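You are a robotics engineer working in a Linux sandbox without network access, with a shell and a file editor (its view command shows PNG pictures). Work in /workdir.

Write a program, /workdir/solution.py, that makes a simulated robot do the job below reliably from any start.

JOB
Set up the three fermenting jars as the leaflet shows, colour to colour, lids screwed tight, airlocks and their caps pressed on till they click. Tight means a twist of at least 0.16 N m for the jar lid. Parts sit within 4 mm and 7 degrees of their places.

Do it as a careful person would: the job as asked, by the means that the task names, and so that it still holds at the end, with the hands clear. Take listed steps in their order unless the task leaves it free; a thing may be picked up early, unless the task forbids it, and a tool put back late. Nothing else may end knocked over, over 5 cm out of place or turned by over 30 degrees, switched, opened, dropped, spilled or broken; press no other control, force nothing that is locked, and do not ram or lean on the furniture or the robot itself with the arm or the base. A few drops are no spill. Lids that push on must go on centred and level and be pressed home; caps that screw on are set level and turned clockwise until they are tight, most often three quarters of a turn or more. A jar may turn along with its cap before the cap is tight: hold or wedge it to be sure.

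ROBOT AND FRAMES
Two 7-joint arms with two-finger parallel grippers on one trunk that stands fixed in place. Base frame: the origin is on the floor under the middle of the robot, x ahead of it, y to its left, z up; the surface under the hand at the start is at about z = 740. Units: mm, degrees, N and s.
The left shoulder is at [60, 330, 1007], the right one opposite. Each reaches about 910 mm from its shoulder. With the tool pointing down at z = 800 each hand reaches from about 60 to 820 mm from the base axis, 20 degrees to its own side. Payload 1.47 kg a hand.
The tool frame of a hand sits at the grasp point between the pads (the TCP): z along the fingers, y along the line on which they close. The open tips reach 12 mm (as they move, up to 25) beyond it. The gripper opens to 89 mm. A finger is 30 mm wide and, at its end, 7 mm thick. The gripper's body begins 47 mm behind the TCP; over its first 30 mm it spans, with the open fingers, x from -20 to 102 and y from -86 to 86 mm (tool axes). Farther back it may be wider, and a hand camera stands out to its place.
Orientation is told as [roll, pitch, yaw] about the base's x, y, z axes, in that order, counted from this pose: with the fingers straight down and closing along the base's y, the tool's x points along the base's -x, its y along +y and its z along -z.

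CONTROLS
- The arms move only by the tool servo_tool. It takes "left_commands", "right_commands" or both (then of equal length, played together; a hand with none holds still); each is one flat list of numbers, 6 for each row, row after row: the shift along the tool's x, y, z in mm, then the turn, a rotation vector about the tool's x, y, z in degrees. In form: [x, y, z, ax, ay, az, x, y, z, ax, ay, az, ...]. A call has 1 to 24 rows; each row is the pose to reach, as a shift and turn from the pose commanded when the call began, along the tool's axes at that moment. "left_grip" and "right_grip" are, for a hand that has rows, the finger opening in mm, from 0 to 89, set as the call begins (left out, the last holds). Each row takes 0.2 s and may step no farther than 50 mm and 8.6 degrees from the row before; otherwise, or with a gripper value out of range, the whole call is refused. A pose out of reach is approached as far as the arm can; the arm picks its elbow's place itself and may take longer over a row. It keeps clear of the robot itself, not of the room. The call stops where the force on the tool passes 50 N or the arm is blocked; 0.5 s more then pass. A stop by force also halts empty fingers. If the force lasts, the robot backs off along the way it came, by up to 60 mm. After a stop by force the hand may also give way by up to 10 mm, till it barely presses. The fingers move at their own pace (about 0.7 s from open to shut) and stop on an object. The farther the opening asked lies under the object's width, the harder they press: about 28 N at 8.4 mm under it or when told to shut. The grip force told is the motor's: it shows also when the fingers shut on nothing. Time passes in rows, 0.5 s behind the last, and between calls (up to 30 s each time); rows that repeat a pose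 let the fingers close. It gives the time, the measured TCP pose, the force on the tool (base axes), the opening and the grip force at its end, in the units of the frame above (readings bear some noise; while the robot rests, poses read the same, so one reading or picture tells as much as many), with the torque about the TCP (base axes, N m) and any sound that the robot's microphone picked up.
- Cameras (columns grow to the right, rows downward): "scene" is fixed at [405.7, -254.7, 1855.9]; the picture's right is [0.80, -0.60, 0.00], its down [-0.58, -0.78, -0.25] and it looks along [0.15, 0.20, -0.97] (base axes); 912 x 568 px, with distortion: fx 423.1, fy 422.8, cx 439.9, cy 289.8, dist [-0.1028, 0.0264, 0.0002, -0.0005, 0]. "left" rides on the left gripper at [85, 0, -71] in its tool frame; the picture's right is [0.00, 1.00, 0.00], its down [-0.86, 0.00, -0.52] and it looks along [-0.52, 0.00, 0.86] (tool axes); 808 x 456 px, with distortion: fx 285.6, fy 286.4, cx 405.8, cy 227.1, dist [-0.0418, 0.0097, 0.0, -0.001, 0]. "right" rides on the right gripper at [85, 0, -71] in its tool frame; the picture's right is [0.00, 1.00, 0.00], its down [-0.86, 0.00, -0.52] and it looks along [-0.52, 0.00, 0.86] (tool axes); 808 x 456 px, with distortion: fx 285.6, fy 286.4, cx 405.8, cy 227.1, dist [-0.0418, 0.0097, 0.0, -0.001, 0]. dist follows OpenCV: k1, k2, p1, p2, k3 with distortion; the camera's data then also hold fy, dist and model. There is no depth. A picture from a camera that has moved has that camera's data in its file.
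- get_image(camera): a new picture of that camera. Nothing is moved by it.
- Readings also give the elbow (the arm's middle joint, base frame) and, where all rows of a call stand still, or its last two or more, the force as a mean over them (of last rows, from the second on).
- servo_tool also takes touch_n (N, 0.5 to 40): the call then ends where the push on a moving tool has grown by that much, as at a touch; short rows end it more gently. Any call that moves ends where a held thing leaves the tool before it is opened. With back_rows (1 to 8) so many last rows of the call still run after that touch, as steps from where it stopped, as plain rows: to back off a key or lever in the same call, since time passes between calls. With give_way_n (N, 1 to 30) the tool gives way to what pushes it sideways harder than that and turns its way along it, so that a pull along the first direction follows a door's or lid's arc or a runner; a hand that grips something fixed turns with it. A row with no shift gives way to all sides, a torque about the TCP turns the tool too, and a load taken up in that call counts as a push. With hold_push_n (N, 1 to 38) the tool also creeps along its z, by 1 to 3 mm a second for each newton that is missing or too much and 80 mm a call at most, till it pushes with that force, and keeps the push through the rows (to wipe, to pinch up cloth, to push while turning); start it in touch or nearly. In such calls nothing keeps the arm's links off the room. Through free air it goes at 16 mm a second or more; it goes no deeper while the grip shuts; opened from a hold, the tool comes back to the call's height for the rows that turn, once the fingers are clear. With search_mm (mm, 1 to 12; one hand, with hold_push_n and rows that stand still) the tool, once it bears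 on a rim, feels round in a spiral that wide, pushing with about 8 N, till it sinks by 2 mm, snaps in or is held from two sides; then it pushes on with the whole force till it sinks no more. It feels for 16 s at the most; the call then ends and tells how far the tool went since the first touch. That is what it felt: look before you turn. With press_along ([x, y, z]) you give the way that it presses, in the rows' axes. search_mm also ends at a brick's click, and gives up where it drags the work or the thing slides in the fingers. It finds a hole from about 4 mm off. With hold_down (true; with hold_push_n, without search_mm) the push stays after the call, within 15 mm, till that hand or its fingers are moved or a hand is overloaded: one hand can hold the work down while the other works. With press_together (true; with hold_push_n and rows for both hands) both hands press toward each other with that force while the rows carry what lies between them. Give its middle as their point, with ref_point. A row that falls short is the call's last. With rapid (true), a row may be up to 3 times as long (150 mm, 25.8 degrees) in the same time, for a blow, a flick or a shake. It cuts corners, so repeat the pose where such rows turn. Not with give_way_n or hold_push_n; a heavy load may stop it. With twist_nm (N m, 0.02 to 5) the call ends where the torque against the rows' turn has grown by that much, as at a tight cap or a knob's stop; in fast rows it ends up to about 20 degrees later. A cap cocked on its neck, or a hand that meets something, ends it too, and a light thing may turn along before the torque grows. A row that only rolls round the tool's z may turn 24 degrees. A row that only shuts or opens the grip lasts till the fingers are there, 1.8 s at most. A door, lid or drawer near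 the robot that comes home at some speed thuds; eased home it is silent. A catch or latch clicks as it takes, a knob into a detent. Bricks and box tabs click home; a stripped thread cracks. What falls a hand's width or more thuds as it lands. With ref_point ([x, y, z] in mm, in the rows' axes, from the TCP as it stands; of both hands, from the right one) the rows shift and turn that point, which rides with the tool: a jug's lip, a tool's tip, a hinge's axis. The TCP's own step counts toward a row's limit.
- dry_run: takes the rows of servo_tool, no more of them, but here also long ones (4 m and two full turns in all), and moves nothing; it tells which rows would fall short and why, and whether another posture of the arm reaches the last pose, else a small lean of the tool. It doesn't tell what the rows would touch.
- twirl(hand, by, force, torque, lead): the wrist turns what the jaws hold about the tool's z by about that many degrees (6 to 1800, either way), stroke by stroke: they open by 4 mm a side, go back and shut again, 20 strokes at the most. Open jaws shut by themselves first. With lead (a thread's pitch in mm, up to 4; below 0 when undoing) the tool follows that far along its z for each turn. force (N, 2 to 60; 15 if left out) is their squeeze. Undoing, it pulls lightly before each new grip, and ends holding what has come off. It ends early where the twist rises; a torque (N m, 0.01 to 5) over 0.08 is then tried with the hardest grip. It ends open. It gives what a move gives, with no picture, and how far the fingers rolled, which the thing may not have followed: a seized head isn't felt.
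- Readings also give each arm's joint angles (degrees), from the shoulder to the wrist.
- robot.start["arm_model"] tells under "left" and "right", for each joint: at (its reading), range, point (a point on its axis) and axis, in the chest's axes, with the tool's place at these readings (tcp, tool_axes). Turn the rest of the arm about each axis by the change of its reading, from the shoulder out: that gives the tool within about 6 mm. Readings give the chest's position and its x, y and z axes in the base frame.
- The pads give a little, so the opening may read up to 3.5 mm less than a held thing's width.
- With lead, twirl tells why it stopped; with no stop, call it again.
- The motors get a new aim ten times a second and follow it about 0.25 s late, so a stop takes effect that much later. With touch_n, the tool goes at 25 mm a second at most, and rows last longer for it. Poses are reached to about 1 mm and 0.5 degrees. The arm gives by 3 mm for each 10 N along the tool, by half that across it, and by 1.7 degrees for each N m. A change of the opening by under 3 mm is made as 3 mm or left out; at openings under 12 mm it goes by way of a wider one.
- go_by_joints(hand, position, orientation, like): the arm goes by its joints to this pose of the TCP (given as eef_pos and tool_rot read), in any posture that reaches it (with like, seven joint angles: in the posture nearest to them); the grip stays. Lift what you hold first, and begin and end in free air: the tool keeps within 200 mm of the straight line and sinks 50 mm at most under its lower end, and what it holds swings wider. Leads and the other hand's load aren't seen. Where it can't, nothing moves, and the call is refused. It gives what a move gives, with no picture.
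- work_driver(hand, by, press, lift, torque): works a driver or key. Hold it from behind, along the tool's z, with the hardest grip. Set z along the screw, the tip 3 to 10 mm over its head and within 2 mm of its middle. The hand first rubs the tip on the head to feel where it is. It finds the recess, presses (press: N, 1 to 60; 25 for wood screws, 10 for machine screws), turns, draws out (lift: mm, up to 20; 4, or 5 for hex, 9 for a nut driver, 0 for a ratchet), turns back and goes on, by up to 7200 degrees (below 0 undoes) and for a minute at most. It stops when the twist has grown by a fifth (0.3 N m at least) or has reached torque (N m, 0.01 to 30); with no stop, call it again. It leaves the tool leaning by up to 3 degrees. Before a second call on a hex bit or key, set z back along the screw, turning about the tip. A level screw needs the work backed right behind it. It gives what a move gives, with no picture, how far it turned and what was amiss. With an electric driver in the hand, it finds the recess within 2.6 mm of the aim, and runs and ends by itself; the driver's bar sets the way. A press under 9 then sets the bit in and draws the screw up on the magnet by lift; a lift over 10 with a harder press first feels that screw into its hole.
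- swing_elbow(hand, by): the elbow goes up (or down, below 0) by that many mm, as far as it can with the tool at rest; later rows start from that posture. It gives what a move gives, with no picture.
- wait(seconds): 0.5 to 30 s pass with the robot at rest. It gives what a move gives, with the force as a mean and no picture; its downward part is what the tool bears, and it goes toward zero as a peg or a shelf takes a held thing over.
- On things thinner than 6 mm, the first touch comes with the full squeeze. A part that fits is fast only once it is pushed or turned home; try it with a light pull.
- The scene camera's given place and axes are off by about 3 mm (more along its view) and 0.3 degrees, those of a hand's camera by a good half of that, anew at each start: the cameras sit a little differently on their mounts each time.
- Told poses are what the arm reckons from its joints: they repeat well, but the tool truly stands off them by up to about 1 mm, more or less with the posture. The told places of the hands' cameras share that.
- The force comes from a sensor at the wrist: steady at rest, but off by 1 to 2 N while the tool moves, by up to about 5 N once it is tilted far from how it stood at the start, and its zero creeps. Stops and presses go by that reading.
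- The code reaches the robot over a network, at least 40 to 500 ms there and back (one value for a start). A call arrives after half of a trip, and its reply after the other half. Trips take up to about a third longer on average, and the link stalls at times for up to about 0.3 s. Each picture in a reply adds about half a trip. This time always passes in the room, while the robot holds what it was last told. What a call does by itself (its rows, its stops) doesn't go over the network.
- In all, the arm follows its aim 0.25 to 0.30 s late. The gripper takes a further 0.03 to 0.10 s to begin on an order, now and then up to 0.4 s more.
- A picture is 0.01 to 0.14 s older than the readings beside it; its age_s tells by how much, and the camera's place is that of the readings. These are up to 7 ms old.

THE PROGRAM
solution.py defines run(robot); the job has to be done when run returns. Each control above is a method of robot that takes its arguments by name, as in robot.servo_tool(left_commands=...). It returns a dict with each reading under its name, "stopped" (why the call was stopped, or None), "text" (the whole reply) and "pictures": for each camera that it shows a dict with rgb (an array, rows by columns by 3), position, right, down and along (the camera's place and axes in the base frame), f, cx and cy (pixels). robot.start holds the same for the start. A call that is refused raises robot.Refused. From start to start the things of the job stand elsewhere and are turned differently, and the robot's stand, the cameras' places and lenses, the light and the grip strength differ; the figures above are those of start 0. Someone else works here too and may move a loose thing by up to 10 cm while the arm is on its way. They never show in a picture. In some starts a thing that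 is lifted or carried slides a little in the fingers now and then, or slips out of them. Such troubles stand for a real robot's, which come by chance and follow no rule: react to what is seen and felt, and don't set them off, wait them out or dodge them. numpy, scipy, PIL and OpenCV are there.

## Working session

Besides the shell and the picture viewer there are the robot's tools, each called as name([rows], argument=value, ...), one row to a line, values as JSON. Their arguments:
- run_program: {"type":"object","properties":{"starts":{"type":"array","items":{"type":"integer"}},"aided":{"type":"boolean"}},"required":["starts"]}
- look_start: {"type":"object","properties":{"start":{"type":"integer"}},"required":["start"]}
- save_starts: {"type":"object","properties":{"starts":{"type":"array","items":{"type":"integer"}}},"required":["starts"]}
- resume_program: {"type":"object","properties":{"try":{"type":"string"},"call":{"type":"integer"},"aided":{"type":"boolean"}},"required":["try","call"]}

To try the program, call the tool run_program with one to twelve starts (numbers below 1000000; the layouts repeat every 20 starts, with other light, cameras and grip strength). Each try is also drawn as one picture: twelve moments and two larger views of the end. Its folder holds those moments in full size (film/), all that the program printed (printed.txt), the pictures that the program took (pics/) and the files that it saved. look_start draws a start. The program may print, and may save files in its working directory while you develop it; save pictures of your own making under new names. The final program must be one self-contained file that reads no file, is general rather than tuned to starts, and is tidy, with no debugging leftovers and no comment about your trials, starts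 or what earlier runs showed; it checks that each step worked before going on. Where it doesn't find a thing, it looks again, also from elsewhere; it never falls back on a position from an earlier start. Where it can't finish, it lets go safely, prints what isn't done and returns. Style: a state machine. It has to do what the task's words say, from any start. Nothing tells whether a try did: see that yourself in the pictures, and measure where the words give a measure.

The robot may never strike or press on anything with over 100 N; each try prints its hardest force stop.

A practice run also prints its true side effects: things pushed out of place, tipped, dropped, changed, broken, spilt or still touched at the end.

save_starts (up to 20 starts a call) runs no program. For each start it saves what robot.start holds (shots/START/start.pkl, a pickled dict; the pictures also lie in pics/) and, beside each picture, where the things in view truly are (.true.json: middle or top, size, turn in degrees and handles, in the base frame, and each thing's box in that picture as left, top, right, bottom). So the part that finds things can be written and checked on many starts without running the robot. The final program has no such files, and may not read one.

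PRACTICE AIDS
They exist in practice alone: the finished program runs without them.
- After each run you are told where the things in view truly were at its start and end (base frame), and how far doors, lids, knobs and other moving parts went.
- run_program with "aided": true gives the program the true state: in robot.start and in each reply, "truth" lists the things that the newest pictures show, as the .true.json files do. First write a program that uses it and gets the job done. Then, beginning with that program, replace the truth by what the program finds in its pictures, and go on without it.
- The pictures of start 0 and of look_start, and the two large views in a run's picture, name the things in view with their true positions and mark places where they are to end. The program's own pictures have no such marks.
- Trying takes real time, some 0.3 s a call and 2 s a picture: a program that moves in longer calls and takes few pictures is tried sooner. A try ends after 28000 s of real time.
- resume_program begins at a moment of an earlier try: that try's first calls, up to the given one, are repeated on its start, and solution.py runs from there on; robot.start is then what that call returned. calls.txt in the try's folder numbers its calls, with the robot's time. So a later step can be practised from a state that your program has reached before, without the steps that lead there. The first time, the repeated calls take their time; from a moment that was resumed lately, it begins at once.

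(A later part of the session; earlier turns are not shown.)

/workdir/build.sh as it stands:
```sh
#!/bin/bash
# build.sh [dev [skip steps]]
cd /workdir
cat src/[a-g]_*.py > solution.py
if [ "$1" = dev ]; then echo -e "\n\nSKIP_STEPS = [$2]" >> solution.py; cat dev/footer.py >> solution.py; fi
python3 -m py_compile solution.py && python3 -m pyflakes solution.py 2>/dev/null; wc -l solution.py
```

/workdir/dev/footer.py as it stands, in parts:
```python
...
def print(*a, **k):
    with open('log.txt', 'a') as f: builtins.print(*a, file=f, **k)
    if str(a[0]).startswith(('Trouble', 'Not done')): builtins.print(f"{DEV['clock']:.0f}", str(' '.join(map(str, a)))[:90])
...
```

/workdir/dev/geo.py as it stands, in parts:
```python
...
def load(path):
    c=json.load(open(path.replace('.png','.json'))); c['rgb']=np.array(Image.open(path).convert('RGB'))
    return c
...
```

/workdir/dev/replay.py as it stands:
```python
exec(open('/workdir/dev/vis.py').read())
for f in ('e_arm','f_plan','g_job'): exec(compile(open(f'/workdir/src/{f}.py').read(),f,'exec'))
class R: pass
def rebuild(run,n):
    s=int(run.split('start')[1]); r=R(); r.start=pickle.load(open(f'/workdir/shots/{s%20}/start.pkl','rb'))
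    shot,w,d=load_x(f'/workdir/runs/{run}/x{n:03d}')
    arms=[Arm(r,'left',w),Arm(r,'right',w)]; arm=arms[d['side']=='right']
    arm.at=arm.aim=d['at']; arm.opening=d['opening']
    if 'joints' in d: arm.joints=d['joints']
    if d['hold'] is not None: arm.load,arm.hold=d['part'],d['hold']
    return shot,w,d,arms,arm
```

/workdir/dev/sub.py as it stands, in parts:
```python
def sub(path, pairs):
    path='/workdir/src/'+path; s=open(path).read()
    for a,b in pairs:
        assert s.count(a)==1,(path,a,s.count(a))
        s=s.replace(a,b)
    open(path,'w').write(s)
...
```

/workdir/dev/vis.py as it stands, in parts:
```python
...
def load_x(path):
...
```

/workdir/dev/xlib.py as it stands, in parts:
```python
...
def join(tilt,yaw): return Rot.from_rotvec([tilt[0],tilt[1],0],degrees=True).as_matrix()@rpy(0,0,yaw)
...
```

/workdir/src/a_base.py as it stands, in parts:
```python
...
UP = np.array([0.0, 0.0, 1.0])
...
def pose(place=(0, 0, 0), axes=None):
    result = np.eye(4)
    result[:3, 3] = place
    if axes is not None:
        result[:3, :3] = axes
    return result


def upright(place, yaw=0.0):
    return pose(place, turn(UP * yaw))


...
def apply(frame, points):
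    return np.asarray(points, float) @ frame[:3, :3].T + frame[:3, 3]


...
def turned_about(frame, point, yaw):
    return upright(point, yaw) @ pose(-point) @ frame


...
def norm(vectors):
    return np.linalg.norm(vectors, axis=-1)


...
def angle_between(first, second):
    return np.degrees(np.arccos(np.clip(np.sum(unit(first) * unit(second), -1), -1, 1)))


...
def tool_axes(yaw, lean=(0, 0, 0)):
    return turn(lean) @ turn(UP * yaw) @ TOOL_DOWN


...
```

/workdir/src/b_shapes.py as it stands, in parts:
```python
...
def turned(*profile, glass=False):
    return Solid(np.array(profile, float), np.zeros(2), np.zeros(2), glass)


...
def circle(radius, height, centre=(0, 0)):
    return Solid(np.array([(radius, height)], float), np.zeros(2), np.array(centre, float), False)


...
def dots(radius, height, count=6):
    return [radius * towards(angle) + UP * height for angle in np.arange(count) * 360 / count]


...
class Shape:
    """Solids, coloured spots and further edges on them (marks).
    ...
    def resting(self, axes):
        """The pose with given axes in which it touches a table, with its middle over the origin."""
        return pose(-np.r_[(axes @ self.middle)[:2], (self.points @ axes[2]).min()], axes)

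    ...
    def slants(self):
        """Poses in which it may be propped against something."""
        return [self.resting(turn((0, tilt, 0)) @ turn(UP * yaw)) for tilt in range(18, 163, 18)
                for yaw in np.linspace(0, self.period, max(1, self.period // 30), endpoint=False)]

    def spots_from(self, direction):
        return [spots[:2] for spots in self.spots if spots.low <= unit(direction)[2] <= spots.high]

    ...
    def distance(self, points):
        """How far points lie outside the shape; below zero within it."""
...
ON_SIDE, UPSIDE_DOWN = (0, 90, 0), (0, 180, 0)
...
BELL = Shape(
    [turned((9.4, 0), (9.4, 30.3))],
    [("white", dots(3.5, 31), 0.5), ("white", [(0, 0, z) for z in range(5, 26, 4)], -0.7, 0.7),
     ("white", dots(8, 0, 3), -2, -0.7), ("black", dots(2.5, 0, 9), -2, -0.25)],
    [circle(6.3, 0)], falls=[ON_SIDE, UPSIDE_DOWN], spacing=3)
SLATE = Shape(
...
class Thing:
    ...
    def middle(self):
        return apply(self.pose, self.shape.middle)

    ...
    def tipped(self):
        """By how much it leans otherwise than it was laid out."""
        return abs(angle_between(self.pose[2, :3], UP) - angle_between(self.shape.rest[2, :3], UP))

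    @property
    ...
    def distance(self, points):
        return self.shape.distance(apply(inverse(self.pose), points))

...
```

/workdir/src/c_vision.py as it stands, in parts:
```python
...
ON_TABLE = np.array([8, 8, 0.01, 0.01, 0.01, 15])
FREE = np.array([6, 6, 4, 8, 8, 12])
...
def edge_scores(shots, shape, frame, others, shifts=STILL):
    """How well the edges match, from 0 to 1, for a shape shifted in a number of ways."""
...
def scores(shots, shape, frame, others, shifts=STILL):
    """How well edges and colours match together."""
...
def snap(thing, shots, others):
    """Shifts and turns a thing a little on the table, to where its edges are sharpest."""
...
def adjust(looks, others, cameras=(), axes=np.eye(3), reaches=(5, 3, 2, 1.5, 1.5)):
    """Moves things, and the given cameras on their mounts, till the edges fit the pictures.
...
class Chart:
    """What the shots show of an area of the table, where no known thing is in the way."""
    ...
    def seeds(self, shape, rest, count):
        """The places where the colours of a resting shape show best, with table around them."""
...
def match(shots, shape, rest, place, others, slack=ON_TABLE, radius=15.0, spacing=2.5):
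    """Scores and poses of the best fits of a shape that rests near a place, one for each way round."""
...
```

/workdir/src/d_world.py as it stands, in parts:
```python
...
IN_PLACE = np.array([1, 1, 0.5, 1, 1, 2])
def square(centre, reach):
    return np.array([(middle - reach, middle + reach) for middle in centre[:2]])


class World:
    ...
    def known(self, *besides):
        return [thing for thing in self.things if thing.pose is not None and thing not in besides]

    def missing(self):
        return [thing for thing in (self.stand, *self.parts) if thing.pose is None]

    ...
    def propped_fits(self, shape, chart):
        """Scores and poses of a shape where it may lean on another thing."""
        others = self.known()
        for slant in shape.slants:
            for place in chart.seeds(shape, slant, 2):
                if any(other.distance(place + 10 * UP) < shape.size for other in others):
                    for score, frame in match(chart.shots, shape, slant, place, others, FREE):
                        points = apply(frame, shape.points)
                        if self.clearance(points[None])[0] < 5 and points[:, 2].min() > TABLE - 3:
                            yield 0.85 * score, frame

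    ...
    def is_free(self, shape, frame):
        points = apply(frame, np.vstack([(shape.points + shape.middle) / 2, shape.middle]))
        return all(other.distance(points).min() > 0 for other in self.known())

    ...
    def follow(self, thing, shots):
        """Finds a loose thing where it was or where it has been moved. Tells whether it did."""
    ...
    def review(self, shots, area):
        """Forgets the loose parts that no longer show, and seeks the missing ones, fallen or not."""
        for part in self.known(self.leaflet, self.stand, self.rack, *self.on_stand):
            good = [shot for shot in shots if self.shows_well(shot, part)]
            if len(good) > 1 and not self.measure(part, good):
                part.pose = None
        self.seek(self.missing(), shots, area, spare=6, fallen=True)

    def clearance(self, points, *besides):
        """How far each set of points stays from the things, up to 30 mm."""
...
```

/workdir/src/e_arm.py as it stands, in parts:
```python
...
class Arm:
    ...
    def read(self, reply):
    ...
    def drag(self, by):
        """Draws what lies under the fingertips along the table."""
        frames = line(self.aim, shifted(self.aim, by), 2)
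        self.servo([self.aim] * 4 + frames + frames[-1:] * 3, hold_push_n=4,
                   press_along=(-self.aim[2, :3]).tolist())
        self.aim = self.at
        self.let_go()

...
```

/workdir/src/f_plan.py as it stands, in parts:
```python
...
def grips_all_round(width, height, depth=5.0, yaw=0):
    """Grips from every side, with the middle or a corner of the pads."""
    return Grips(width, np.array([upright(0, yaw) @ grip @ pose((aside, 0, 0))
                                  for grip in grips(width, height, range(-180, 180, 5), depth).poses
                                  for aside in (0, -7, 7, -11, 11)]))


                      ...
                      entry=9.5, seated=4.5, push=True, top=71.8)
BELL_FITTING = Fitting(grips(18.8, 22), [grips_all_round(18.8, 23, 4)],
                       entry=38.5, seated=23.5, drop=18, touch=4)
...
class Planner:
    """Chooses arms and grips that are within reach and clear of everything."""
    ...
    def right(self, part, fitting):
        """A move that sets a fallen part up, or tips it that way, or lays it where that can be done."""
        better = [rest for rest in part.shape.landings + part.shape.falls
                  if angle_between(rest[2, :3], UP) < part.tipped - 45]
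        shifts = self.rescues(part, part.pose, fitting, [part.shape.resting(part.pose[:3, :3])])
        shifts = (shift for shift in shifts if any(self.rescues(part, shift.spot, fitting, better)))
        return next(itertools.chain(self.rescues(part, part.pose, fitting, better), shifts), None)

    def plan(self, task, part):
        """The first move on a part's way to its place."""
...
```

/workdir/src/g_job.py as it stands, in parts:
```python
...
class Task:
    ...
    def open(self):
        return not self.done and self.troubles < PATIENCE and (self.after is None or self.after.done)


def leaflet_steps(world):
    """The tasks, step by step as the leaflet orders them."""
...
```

View /tmp/s.png

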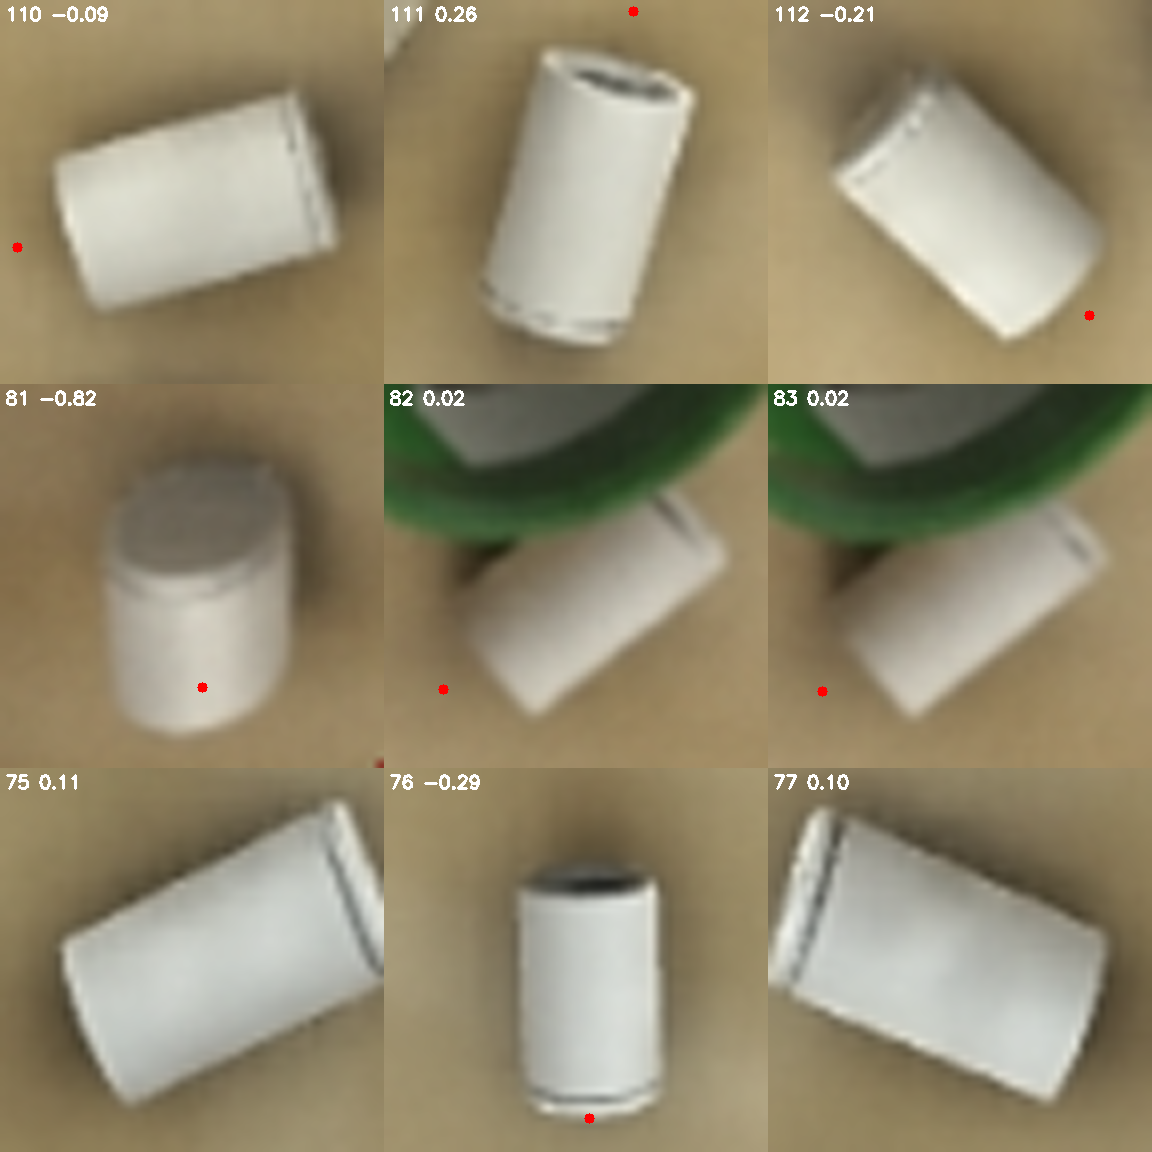

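```bash
cd /workdir; export OMP_NUM_THREADS=1; cat > /tmp/j.py <<'E'
exec(open('/workdir/dev/vis.py').read())
W=[("white", dots(3.5, 31), 0.5), ("white", [(0, 0, z) for z in range(5, 26, 4)], -0.7, 0.7),("white", dots(8, 0, 3), -2, -0.7)]
def bell(H,gs,lim):
    return Shape([turned((9.4, 0), (9.4, H))],W+[("black", dots(2.5, 0, 9), -2, lim)],[circle(6.3, 0)]+[circle(9.45,g) for g in gs],spacing=3)
variants={'none':bell(30.3,[],-0.8),'g':bell(31,[28.5],-0.8),'gg':bell(31,[28,29],-0.8),'g3':bell(30.5,[27.5,28.5],-0.8),'g4':bell(31,[27.3,28.3],-0.8)}
for run,n,right in (('017_start0',113,False),('015_start6',84,False),('014_start4',78,True)):
    shot,w,d=load_x(f'/workdir/runs/{run}/x{n:03d}'); part=d['part']; others=w.known(part)
    adjust([(part,[shot],ON_TABLE)],others)
    P=part.pose if right else turned_about(part.pose,part.middle,180)
    S=[load_x(f'/workdir/runs/{run}/x{k:03d}')[0] for k in (n-3,n-2,n-1)]
    for name,shots in (('approach',[shot]),('search',S)):
        out=[]
        for v,shape in variants.items():
            t=Thing('t',shape); t.pose=P; r=[]
            for k in range(2):
                adjust([(t,shots,ON_TABLE)],others); r.append(f"{scores(shots,shape,t.pose,others)[0]:.2f}")
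                t.pose=turned_about(t.pose,t.middle,180)
            out.append(v+' '+'/'.join(r))
        print(run,name,out)
L=[load_x(f'/workdir/runs/017_start0/x{n:03d}') for n in (266,267,268)]; shots=[l[0] for l in L]; w=L[0][1]
t=w.tamper; others=w.known()
ch=Chart(shots,square((744,-97),300).clip(*w.table.T[...,None]),others)
for rest in t.shape.slants[2:5]:
    for p in ch.seeds(t.shape,rest,4):
        for s,f in match(shots,t.shape,rest,p,others,FREE): print(p,round(s,2),apply(f,t.shape.middle),f[:3,2],w.clearance(apply(f,t.shape.points)[None]),apply(f,t.shape.points)[:,2].min(),w.is_free(t.shape,f))
E
python3 /tmp/j.py
```

```text
017_start0 approach ['none 0.54/0.48', 'g 0.52/0.39', 'gg 0.51/0.33', 'g3 0.50/0.33', 'g4 0.49/0.30']
017_start0 search ['none 0.57/0.58', 'g 0.51/0.54', 'gg 0.46/0.51', 'g3 0.46/0.50', 'g4 0.45/0.48']
015_start6 approach ['none 0.52/0.46', 'g 0.52/0.40', 'gg 0.51/0.35', 'g3 0.51/0.35', 'g4 0.51/0.32']
015_start6 search ['none 0.38/0.32', 'g 0.35/0.29', 'gg 0.31/0.30', 'g3 0.30/0.30', 'g4 0.31/0.27']
014_start4 approach ['none 0.50/0.56', 'g 0.48/0.55', 'gg 0.47/0.53', 'g3 0.48/0.53', 'g4 0.49/0.43']
014_start4 search ['none 0.58/0.59', 'g 0.57/0.55', 'gg 0.55/0.52', 'g3 0.53/0.50', 'g4 0.53/0.50']
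[728. -81. 740.] 0.08 [742.7  -96.43 782.7 ] [ 0.79 -0.35  0.51] [26.24] 740.465805515267 True
[712. -81. 740.] 0.18 [694.86 -74.9  784.47] [-0.69  0.29  0.66] [30.] 734.8401495922113 True
[684. -73. 740.] 0.36 [681.53 -72.31 781.28] [-0.81  0.29  0.51] [24.26] 738.710282789498 True
[728. -97. 740.] 0.08 [743.13 -98.51 783.38] [ 0.78 -0.36  0.5 ] [27.11] 741.2556413965588 True
[724. -81. 740.] 0.08 [707.22 -80.48 772.23] [-0.9   0.3   0.31] [5.4] 740.3326033375672 True
[684. -73. 740.] 0.39 [678.65 -72.55 773.19] [-0.89  0.29  0.35] [8.57] 738.9170846208468 True
[720. -97. 740.] 0.1 [704.33 -82.46 771.26] [-0.89  0.38  0.24] [1.38] 742.7505004375263 True
[708. -85. 740.] 0.12 [692.89 -76.51 771.28] [ 0.93 -0.21  0.32] [-0.5] 738.9117623903225 True
[724. -81. 740.] 0.09 [707.16 -82.58 756.75] [-0.96  0.28  0.09] [-0.5] 736.8693690807232 True
[724. -81. 740.] 0.02 [705.97 -83.09 757.3 ] [ 0.95 -0.29  0.06] [-0.5] 739.1467476634564 True
[672. -69. 740.] 0.38 [676.52 -72.92 764.29] [-0.95  0.28  0.14] [-0.5] 741.3680941407966 False
[672. -69. 740.] 0.23 [677.18 -72.93 766.24] [ 0.95 -0.3   0.08] [-0.5] 747.0190211303818 False
[688. -69. 740.] 0.38 [676.28 -72.82 764.34] [-0.95  0.28  0.14] [-0.5] 741.5180509638454 False
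[688. -69. 740.] 0.23 [676.96 -72.79 766.63] [ 0.95 -0.3   0.08] [-0.5] 747.0678764621642 False
[720. -97. 740.] 0.1 [703.79 -81.45 756.58] [-0.95  0.28  0.1 ] [-0.5] 735.9500720058865 True
[720. -97. 740.] 0.02 [704.07 -81.57 758.97] [ 0.95 -0.31  0.02] [-0.5] 742.8520101941093 True
```

```bash
cd /workdir; export OMP_NUM_THREADS=1; cat > /tmp/j.py <<'E'
exec(open('/workdir/dev/vis.py').read())
W=[("white", dots(3.5, 31), 0.5), ("white", [(0, 0, z) for z in range(5, 26, 4)], -0.7, 0.7),("white", dots(8, 0, 3), -2, -0.7)]
def bell(H,gs,lim):
    return Shape([turned((9.4, 0), (9.4, H))],W+[("black", dots(2.5, 0, 9), -2, lim)],[circle(6.3, 0)]+[circle(9.4,g) for g in gs],spacing=3)
variants={'old':BELL,'a':bell(30.3,[27,28],-0.6),'b':bell(30.6,[27.3,28.3],-0.6),'c':bell(31,[27.3,28.3],-0.6),'d':bell(30.6,[27.8],-0.6)}
for run,n,right in (('017_start0',113,False),('015_start6',84,False),('014_start4',78,True)):
    shot,w,d=load_x(f'/workdir/runs/{run}/x{n:03d}'); part=d['part']; others=w.known(part)
    P=part.pose if right else turned_about(part.pose,part.middle,180)
    out=[]
    for v,shape in variants.items():
        r=[]
        for k in range(2):
            t=Thing('t',shape); t.pose=turned_about(P,part.middle,180*k)
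            snap(t,[shot],others); r.append(f"{edge_scores([shot],shape,t.pose,others)[0]:.2f}")
        out.append(v+' '+'/'.join(r))
    print(run,out)
import collections
R=collections.defaultdict(list)
for run in ['014_start1','014_start3','014_start7','015_start11','015_start12','014_start8']:
    for f in sorted(glob.glob(f'/workdir/runs/{run}/x*_approach.pkl'))+sorted(glob.glob(f'/workdir/runs/{run}/x*_verify.pkl')):
        d=pickle.load(open(f,'rb'))
        if d['part'] not in (15,16,17): continue
        shot,w,d=load_x(f); part=d['part']; o=w.known(part,d['support']); ref=None
        for v,shape in variants.items():
            t=Thing('t',shape); t.pose=part.pose
            adjust([(t,[shot],ON_TABLE if d['state']=='approach' else IN_PLACE)],o)
            if ref is None: ref=t.pose[:3,3]
            R[d['state'],v].append((norm(t.pose[:3,3]-ref),scores([shot],shape,t.pose,o)[0]))
for k,v in R.items(): v=np.array(v); print(k,len(v),'shift',v[:,0].mean().round(2),v[:,0].max().round(2),'score',v[:,1].mean().round(2),v[:,1].min().round(2))
E
python3 /tmp/j.py
```

```text
017_start0 ['old 0.58/0.51', 'a 0.53/0.45', 'b 0.53/0.45', 'c 0.53/0.43', 'd 0.55/0.42']
015_start6 ['old 0.56/0.50', 'a 0.54/0.44', 'b 0.54/0.45', 'c 0.54/0.44', 'd 0.55/0.44']
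014_start4 ['old 0.55/0.61', 'a 0.55/0.58', 'b 0.56/0.58', 'c 0.54/0.57', 'd 0.53/0.59']
('approach', 'old') 18 shift 0.0 0.0 score 0.49 0.4
('approach', 'a') 18 shift 0.42 1.17 score 0.56 0.48
('approach', 'b') 18 shift 0.35 1.02 score 0.56 0.48
('approach', 'c') 18 shift 0.33 1.01 score 0.56 0.48
('approach', 'd') 18 shift 0.11 0.52 score 0.53 0.44
('verify', 'old') 21 shift 0.0 0.0 score 0.2 0.13
('verify', 'a') 21 shift 0.34 1.26 score 0.3 0.2
('verify', 'b') 21 shift 0.37 1.27 score 0.31 0.2
('verify', 'c') 21 shift 0.41 1.27 score 0.31 0.2
('verify', 'd') 21 shift 0.29 1.12 score 0.26 0.17
```

```bash
cd /workdir; export OMP_NUM_THREADS=1; cat > /tmp/j.py <<'E'
exec(open('/workdir/dev/vis.py').read())
W=[("white", dots(3.5, 31), 0.5), ("white", [(0, 0, z) for z in range(5, 26, 4)], -0.7, 0.7),("white", dots(8, 0, 3), -2, -0.7)]
def bell(H,gs,lim):
    return Shape([turned((9.4, 0), (9.4, H))],W+[("black", dots(2.5, 0, 9), -2, lim)],[circle(9.4,g) for g in gs],falls=[ON_SIDE,UPSIDE_DOWN],spacing=3)
variants={'a':bell(30.3,[27,28],-0.6),'b':bell(30.6,[27.3,28.3],-0.6),'c':bell(31,[27.3,28.3],-0.6),'d':bell(30.6,[27.8],-0.6),'e':bell(30.6,[27.6,28.6],-0.6)}
for run,n,right in (('017_start0',113,False),('015_start6',84,False),('014_start4',78,True)):
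  shot,w,d=load_x(f'/workdir/runs/{run}/x{n:03d}'); part=d['part']; others=w.known(part)
  P=part.pose if right else turned_about(part.pose,part.middle,180)
  S=[load_x(f'/workdir/runs/{run}/x{k:03d}')[0] for k in (n-3,n-2,n-1)]
  for shots in ([shot],S):
    out=[]
    for v,shape in variants.items():
        r=[]
        for k in range(2):
            t=Thing('t',shape); t.pose=turned_about(P,part.middle,180*k)
            adjust([(t,shots,ON_TABLE)],others); r.append(f"{(edge_scores if len(shots)==1 else scores)(shots,shape,t.pose,others)[0]:.2f}")
        out.append(v+' '+'/'.join(r))
    print(run,len(shots),out)
shape=variants['b']
for run,ns,p in (('017_start0',(115,116,117),(601,-319)),('017_start9',(139,140,141),(632,63))):
    fs=[f for f in sorted(glob.glob(f'/workdir/runs/{run}/x*_search.pkl')) if pickle.load(open(f,'rb'))['part'] in (15,16,17)]
    fs=fs[-6:-3]
    L=[load_x(f) for f in fs]; shots=[l[0] for l in L]; w=L[0][1]; p=L[1][2]['at'][:3,3]
    ch=Chart(shots,square(p,100),w.known())
    print(run,[[round(float(max([s for q in ch.seeds(shape,rest,3) for s,f in match(shots,shape,rest,q,w.known())],default=0)),2)] for rest in (shape.rest,*shape.falls)])
E
python3 /tmp/j.py
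```

```text
017_start0 1 ['a 0.47/0.35', 'b 0.48/0.34', 'c 0.47/0.32', 'd 0.50/0.42', 'e 0.48/0.36']
017_start0 3 ['a 0.46/0.49', 'b 0.46/0.50', 'c 0.45/0.49', 'd 0.51/0.53', 'e 0.47/0.51']
015_start6 1 ['a 0.49/0.35', 'b 0.49/0.36', 'c 0.48/0.35', 'd 0.50/0.42', 'e 0.49/0.37']
015_start6 3 ['a 0.30/0.27', 'b 0.30/0.28', 'c 0.30/0.26', 'd 0.33/0.28', 'e 0.30/0.30']
014_start4 1 ['a 0.49/0.50', 'b 0.49/0.51', 'c 0.43/0.52', 'd 0.49/0.53', 'e 0.51/0.53']
014_start4 3 ['a 0.49/0.52', 'b 0.50/0.52', 'c 0.50/0.52', 'd 0.53/0.53', 'e 0.51/0.53']
017_start0 [[0.29], [0.2], [0.64]]
017_start9 [[0.36], [0.2], [0.65]]
```

```bash
cd /workdir; export OMP_NUM_THREADS=1; cat > /tmp/e.py <<'E'
exec(open('/workdir/dev/sub.py').read())
sub('b_shapes.py',[('[turned((9.4, 0), (9.4, 30.3))]','[turned((9.4, 0), (9.4, 30.6))]'),('dots(2.5, 0, 9), -2, -0.25)','dots(2.5, 0, 9), -2, -0.6)'),
('[circle(6.3, 0)], falls','[circle(6.3, 0), circle(9.4, 27.3), circle(9.4, 28.3)], falls')])
sub('d_world.py',[('self.clearance(points[None])[0] < 5 and','self.clearance(points[None])[0] < 12 and'),('yield 0.85 * score','yield 0.75 * score')])
E
python3 /tmp/e.py; cat > /tmp/j.py <<'E'
exec(open('/workdir/dev/vis.py').read())
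for run,ns,p in (('017_start0',(183,184,185),(557,-273)),('017_start0',(186,187,188),(370,-416)),('017_start0',(266,267,268),(744,-97)),('017_start0',(242,243,244),(521,49)),('017_start9',(199,200,201),(421,-284))):
    L=[load_x(f'/workdir/runs/{run}/x{n:03d}') for n in ns]; shots=[l[0] for l in L]; w=L[0][1]
    miss=w.missing(); t0=time.time()
    w.review(shots,square(p,300))
    print(run,ns,f'{time.time()-t0:.0f}s',[(t.name,None if t.pose is None else (t.middle.round(),round(float(t.score),2),round(t.tipped))) for t in miss])
E
python3 /tmp/j.py & python3 dev/survey_test.py 015_start6 015_start11 015_start12 015_start13 2>&1 | cut -c1-420; wait
```

```text
017_start0 (183, 184, 185) 22s [('slate', (array([ 377., -384.,  761.]), 0.48, 67))]
017_start0 (186, 187, 188) 28s [('slate', (array([ 377., -383.,  761.]), 0.45, 64))]
017_start0 (266, 267, 268) 9s [('tamper', (array([679., -73., 773.]), 0.29, 69))]
017_start0 (242, 243, 244) 13s [('slate', (array([548., 182., 748.]), 0.63, 100))]
017_start9 (199, 200, 201) 7s [('orange airlock', None)]
015_start6 before [1.82 2.43 3.19] 1.2 after [1.41 1.68 1.72] 1.02 missing [] low []  time 22 MB 349
015_start11 before [1.99 2.26 2.93] 1.37 after [1.28 1.41 1.51] 0.92 missing [] low []  time 21 MB 353
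015_start12 before [1.25 1.32 2.6 ] 0.96 after [1.24 1.25 1.32] 0.72 missing [] low [('green airlock', np.float64(0.23)), ('orange airlock', np.float64(0.24))]  time 20 MB 356
015_start13 before [1.94 2.19 4.24] 1.73 after [1.68 1.85 1.95] 1.42 missing [] low []  time 22 MB 356
```

```bash
cd /workdir; export OMP_NUM_THREADS=1; cat > /tmp/j.py <<'E'
exec(open('/workdir/dev/replay.py').read())
def show(w,arms,part,step,name):
    for a in arms: a.at=a.aim=pose((470,460*a.sign,1010),tool_axes(180+18*a.sign)); a.joints=np.array([0,-5,0,115,0,70,0.]); a.opening=89
    for a in arms:
        for k in range(10): a.joints=a.linkage.follow(a.joints,a.aim,True)
    task=leaflet_steps(w)[step][0]
    if task.support.pose is None: task.support=w.stand
    t0=time.time(); c=Planner(w,arms).plan(task,part)
    print(name,part.middle,round(part.tipped),f'{time.time()-t0:.0f}s',c and (c.arm.side,c.width,[round(angle_between(f[:3,2],-UP)) for f in c.frames],c.spot is not None and (c.spot[:3,3].round(),round(angle_between(c.spot[:3,2],UP)))))
for run,ns,p,step in (('017_start0',(183,184,185),(557,-273),6),('017_start0',(266,267,268),(744,-97),7)):
    shots=[load_x(f'/workdir/runs/{run}/x{n:03d}')[0] for n in ns]
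    shot,w,d,arms,arm=rebuild(run,ns[0]); w.review(shots,square(p,300)); show(w,arms,d['part'],step,'propped')
rng=np.random.default_rng(0)
shot,w,d,arms,arm=rebuild('017_start0',266)
for t in w.parts: t.pose=None
for part,step in ((w.bells[0],4),(w.cups[0],3),(w.jars[0],0)):
  for rest in part.shape.falls:
    for k in range(4):
        while True:
            part.pose=upright((rng.uniform(330,850),rng.uniform(-450,450),740),rng.uniform(0,360))@rest
            if w.stand.distance(part.middle)>50 and w.rack.distance(part.middle)>50 and w.leaflet.distance(part.middle)>80: break
        show(w,arms,part,step,part.name)
  part.pose=None
E
python3 /tmp/j.py 2>&1 | sed 's/array//g'
```

```text
propped [ 376.92 -383.99  760.74] 67 0s ('right', 45.6, [32, 35], (([ 580., -360.,  740.]), 0))
propped [678.65 -72.55 773.19] 69 0s ('left', 18, [34, 35], (([520., 300., 740.]), 0))
bell [338.59 281.94 749.28] 90 0s ('left', 18.8, [35, 55], (([460., -60., 740.]), 0))
bell [645.45 206.55 749.28] 90 0s ('left', 18.8, [50, 40], (([460., -60., 740.]), 0))
bell [421.34 326.86 749.28] 90 0s ('left', 18.8, [0, 0], (([475., -56., 749.]), 90))
bell [485.85 -69.58 749.28] 90 0s ('right', 18.8, [0, 0], (([445., -63., 749.]), 90))
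bell [394.63 153.56 755.3 ] 180 3s None
bell [582.63 350.54 755.3 ] 180 4s None
bell [516.05  64.38 755.3 ] 180 4s None
bell [373.69 299.38 755.3 ] 180 4s None
green airlock [454.47 338.84 775.9 ] 90 3s None
green airlock [ 504.78 -314.75  775.9 ] 90 3s None
green airlock [ 540.37 -271.34  775.9 ] 90 3s None
green airlock [433.75 397.9  775.9 ] 90 3s None
cabbage jar [384.86 116.2  767.75] 90 0s ('left', 55.4, [40, 50], (([440.,   0., 740.]), 0))
cabbage jar [559.   409.13 767.75] 90 0s ('left', 55.4, [0, 0], (([478.,  -0., 768.]), 90))
cabbage jar [545.62 211.04 767.75] 90 0s ('left', 55.4, [40, 50], (([440.,   0., 740.]), 0))
cabbage jar [ 814.67 -346.56  767.75] 90 0s None
```

```bash
cd /workdir; export OMP_NUM_THREADS=1; cat > /tmp/e.py <<'E'
exec(open('/workdir/dev/sub.py').read())
sub('b_shapes.py',[('''    def spots_from(self, direction):''','''    def tipped(self, frame):
        """By how much it leans otherwise than it was laid out."""
        return abs(angle_between(frame[2, :3], UP) - angle_between(self.rest[2, :3], UP))

    def spots_from(self, direction):'''),
('''        """By how much it leans otherwise than it was laid out."""
        return abs(angle_between(self.pose[2, :3], UP) - angle_between(self.shape.rest[2, :3], UP))
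''','''        return self.shape.tipped(self.pose)
''')])
sub('f_plan.py',[('''        better = [rest for rest in part.shape.landings + part.shape.falls
                  if angle_between(rest[2, :3], UP) < part.tipped - 45]
''','''        shape = part.shape
        better = [rest for rest in shape.landings + shape.falls if shape.tipped(rest) < part.tipped - 44]
'''),('[part.shape.resting(part.pose[:3, :3])])\n        shifts','[shape.resting(part.pose[:3, :3])])\n        shifts'),
('[grips_all_round(18.8, 23, 4)]','[grips_all_round(18.8, height, 4) for height in (23, 8)]')])
E
python3 /tmp/e.py; python3 /tmp/j.py 2>&1 | sed 's/array//g' | tail -12
```

```text
bell [394.63 153.56 755.3 ] 180 1s ('left', 18.8, [40, 50], (([445., -60., 749.]), 90))
bell [582.63 350.54 755.3 ] 180 1s ('left', 18.8, [40, 50], (([445., -60., 749.]), 90))
bell [516.05  64.38 755.3 ] 180 1s ('left', 18.8, [40, 50], (([445., -60., 749.]), 90))
bell [373.69 299.38 755.3 ] 180 1s ('left', 18.8, [40, 50], (([445., -60., 749.]), 90))
green airlock [454.47 338.84 775.9 ] 90 0s ('left', 33.6, [40, 50], (([404., -60., 757.]), 90))
green airlock [ 504.78 -314.75  775.9 ] 90 0s ('right', 33.6, [50, 40], (([404., -60., 757.]), 90))
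green airlock [ 540.37 -271.34  775.9 ] 90 0s ('right', 33.6, [50, 40], (([404., -60., 757.]), 90))
green airlock [433.75 397.9  775.9 ] 90 0s ('left', 33.6, [40, 50], (([404., -60., 757.]), 90))
cabbage jar [384.86 116.2  767.75] 90 0s ('left', 55.4, [40, 50], (([440.,   0., 740.]), 0))
cabbage jar [559.   409.13 767.75] 90 0s ('left', 55.4, [0, 0], (([478.,  -0., 768.]), 90))
cabbage jar [545.62 211.04 767.75] 90 0s ('left', 55.4, [40, 50], (([440.,   0., 740.]), 0))
cabbage jar [ 814.67 -346.56  767.75] 90 0s None
```

```bash
cd /workdir; sed -i 's/hold_push_n=4,/hold_push_n=7,/' src/e_arm.py; ./build.sh dev; python3 -m py_compile solution.py
```

```text
2125 solution.py
```

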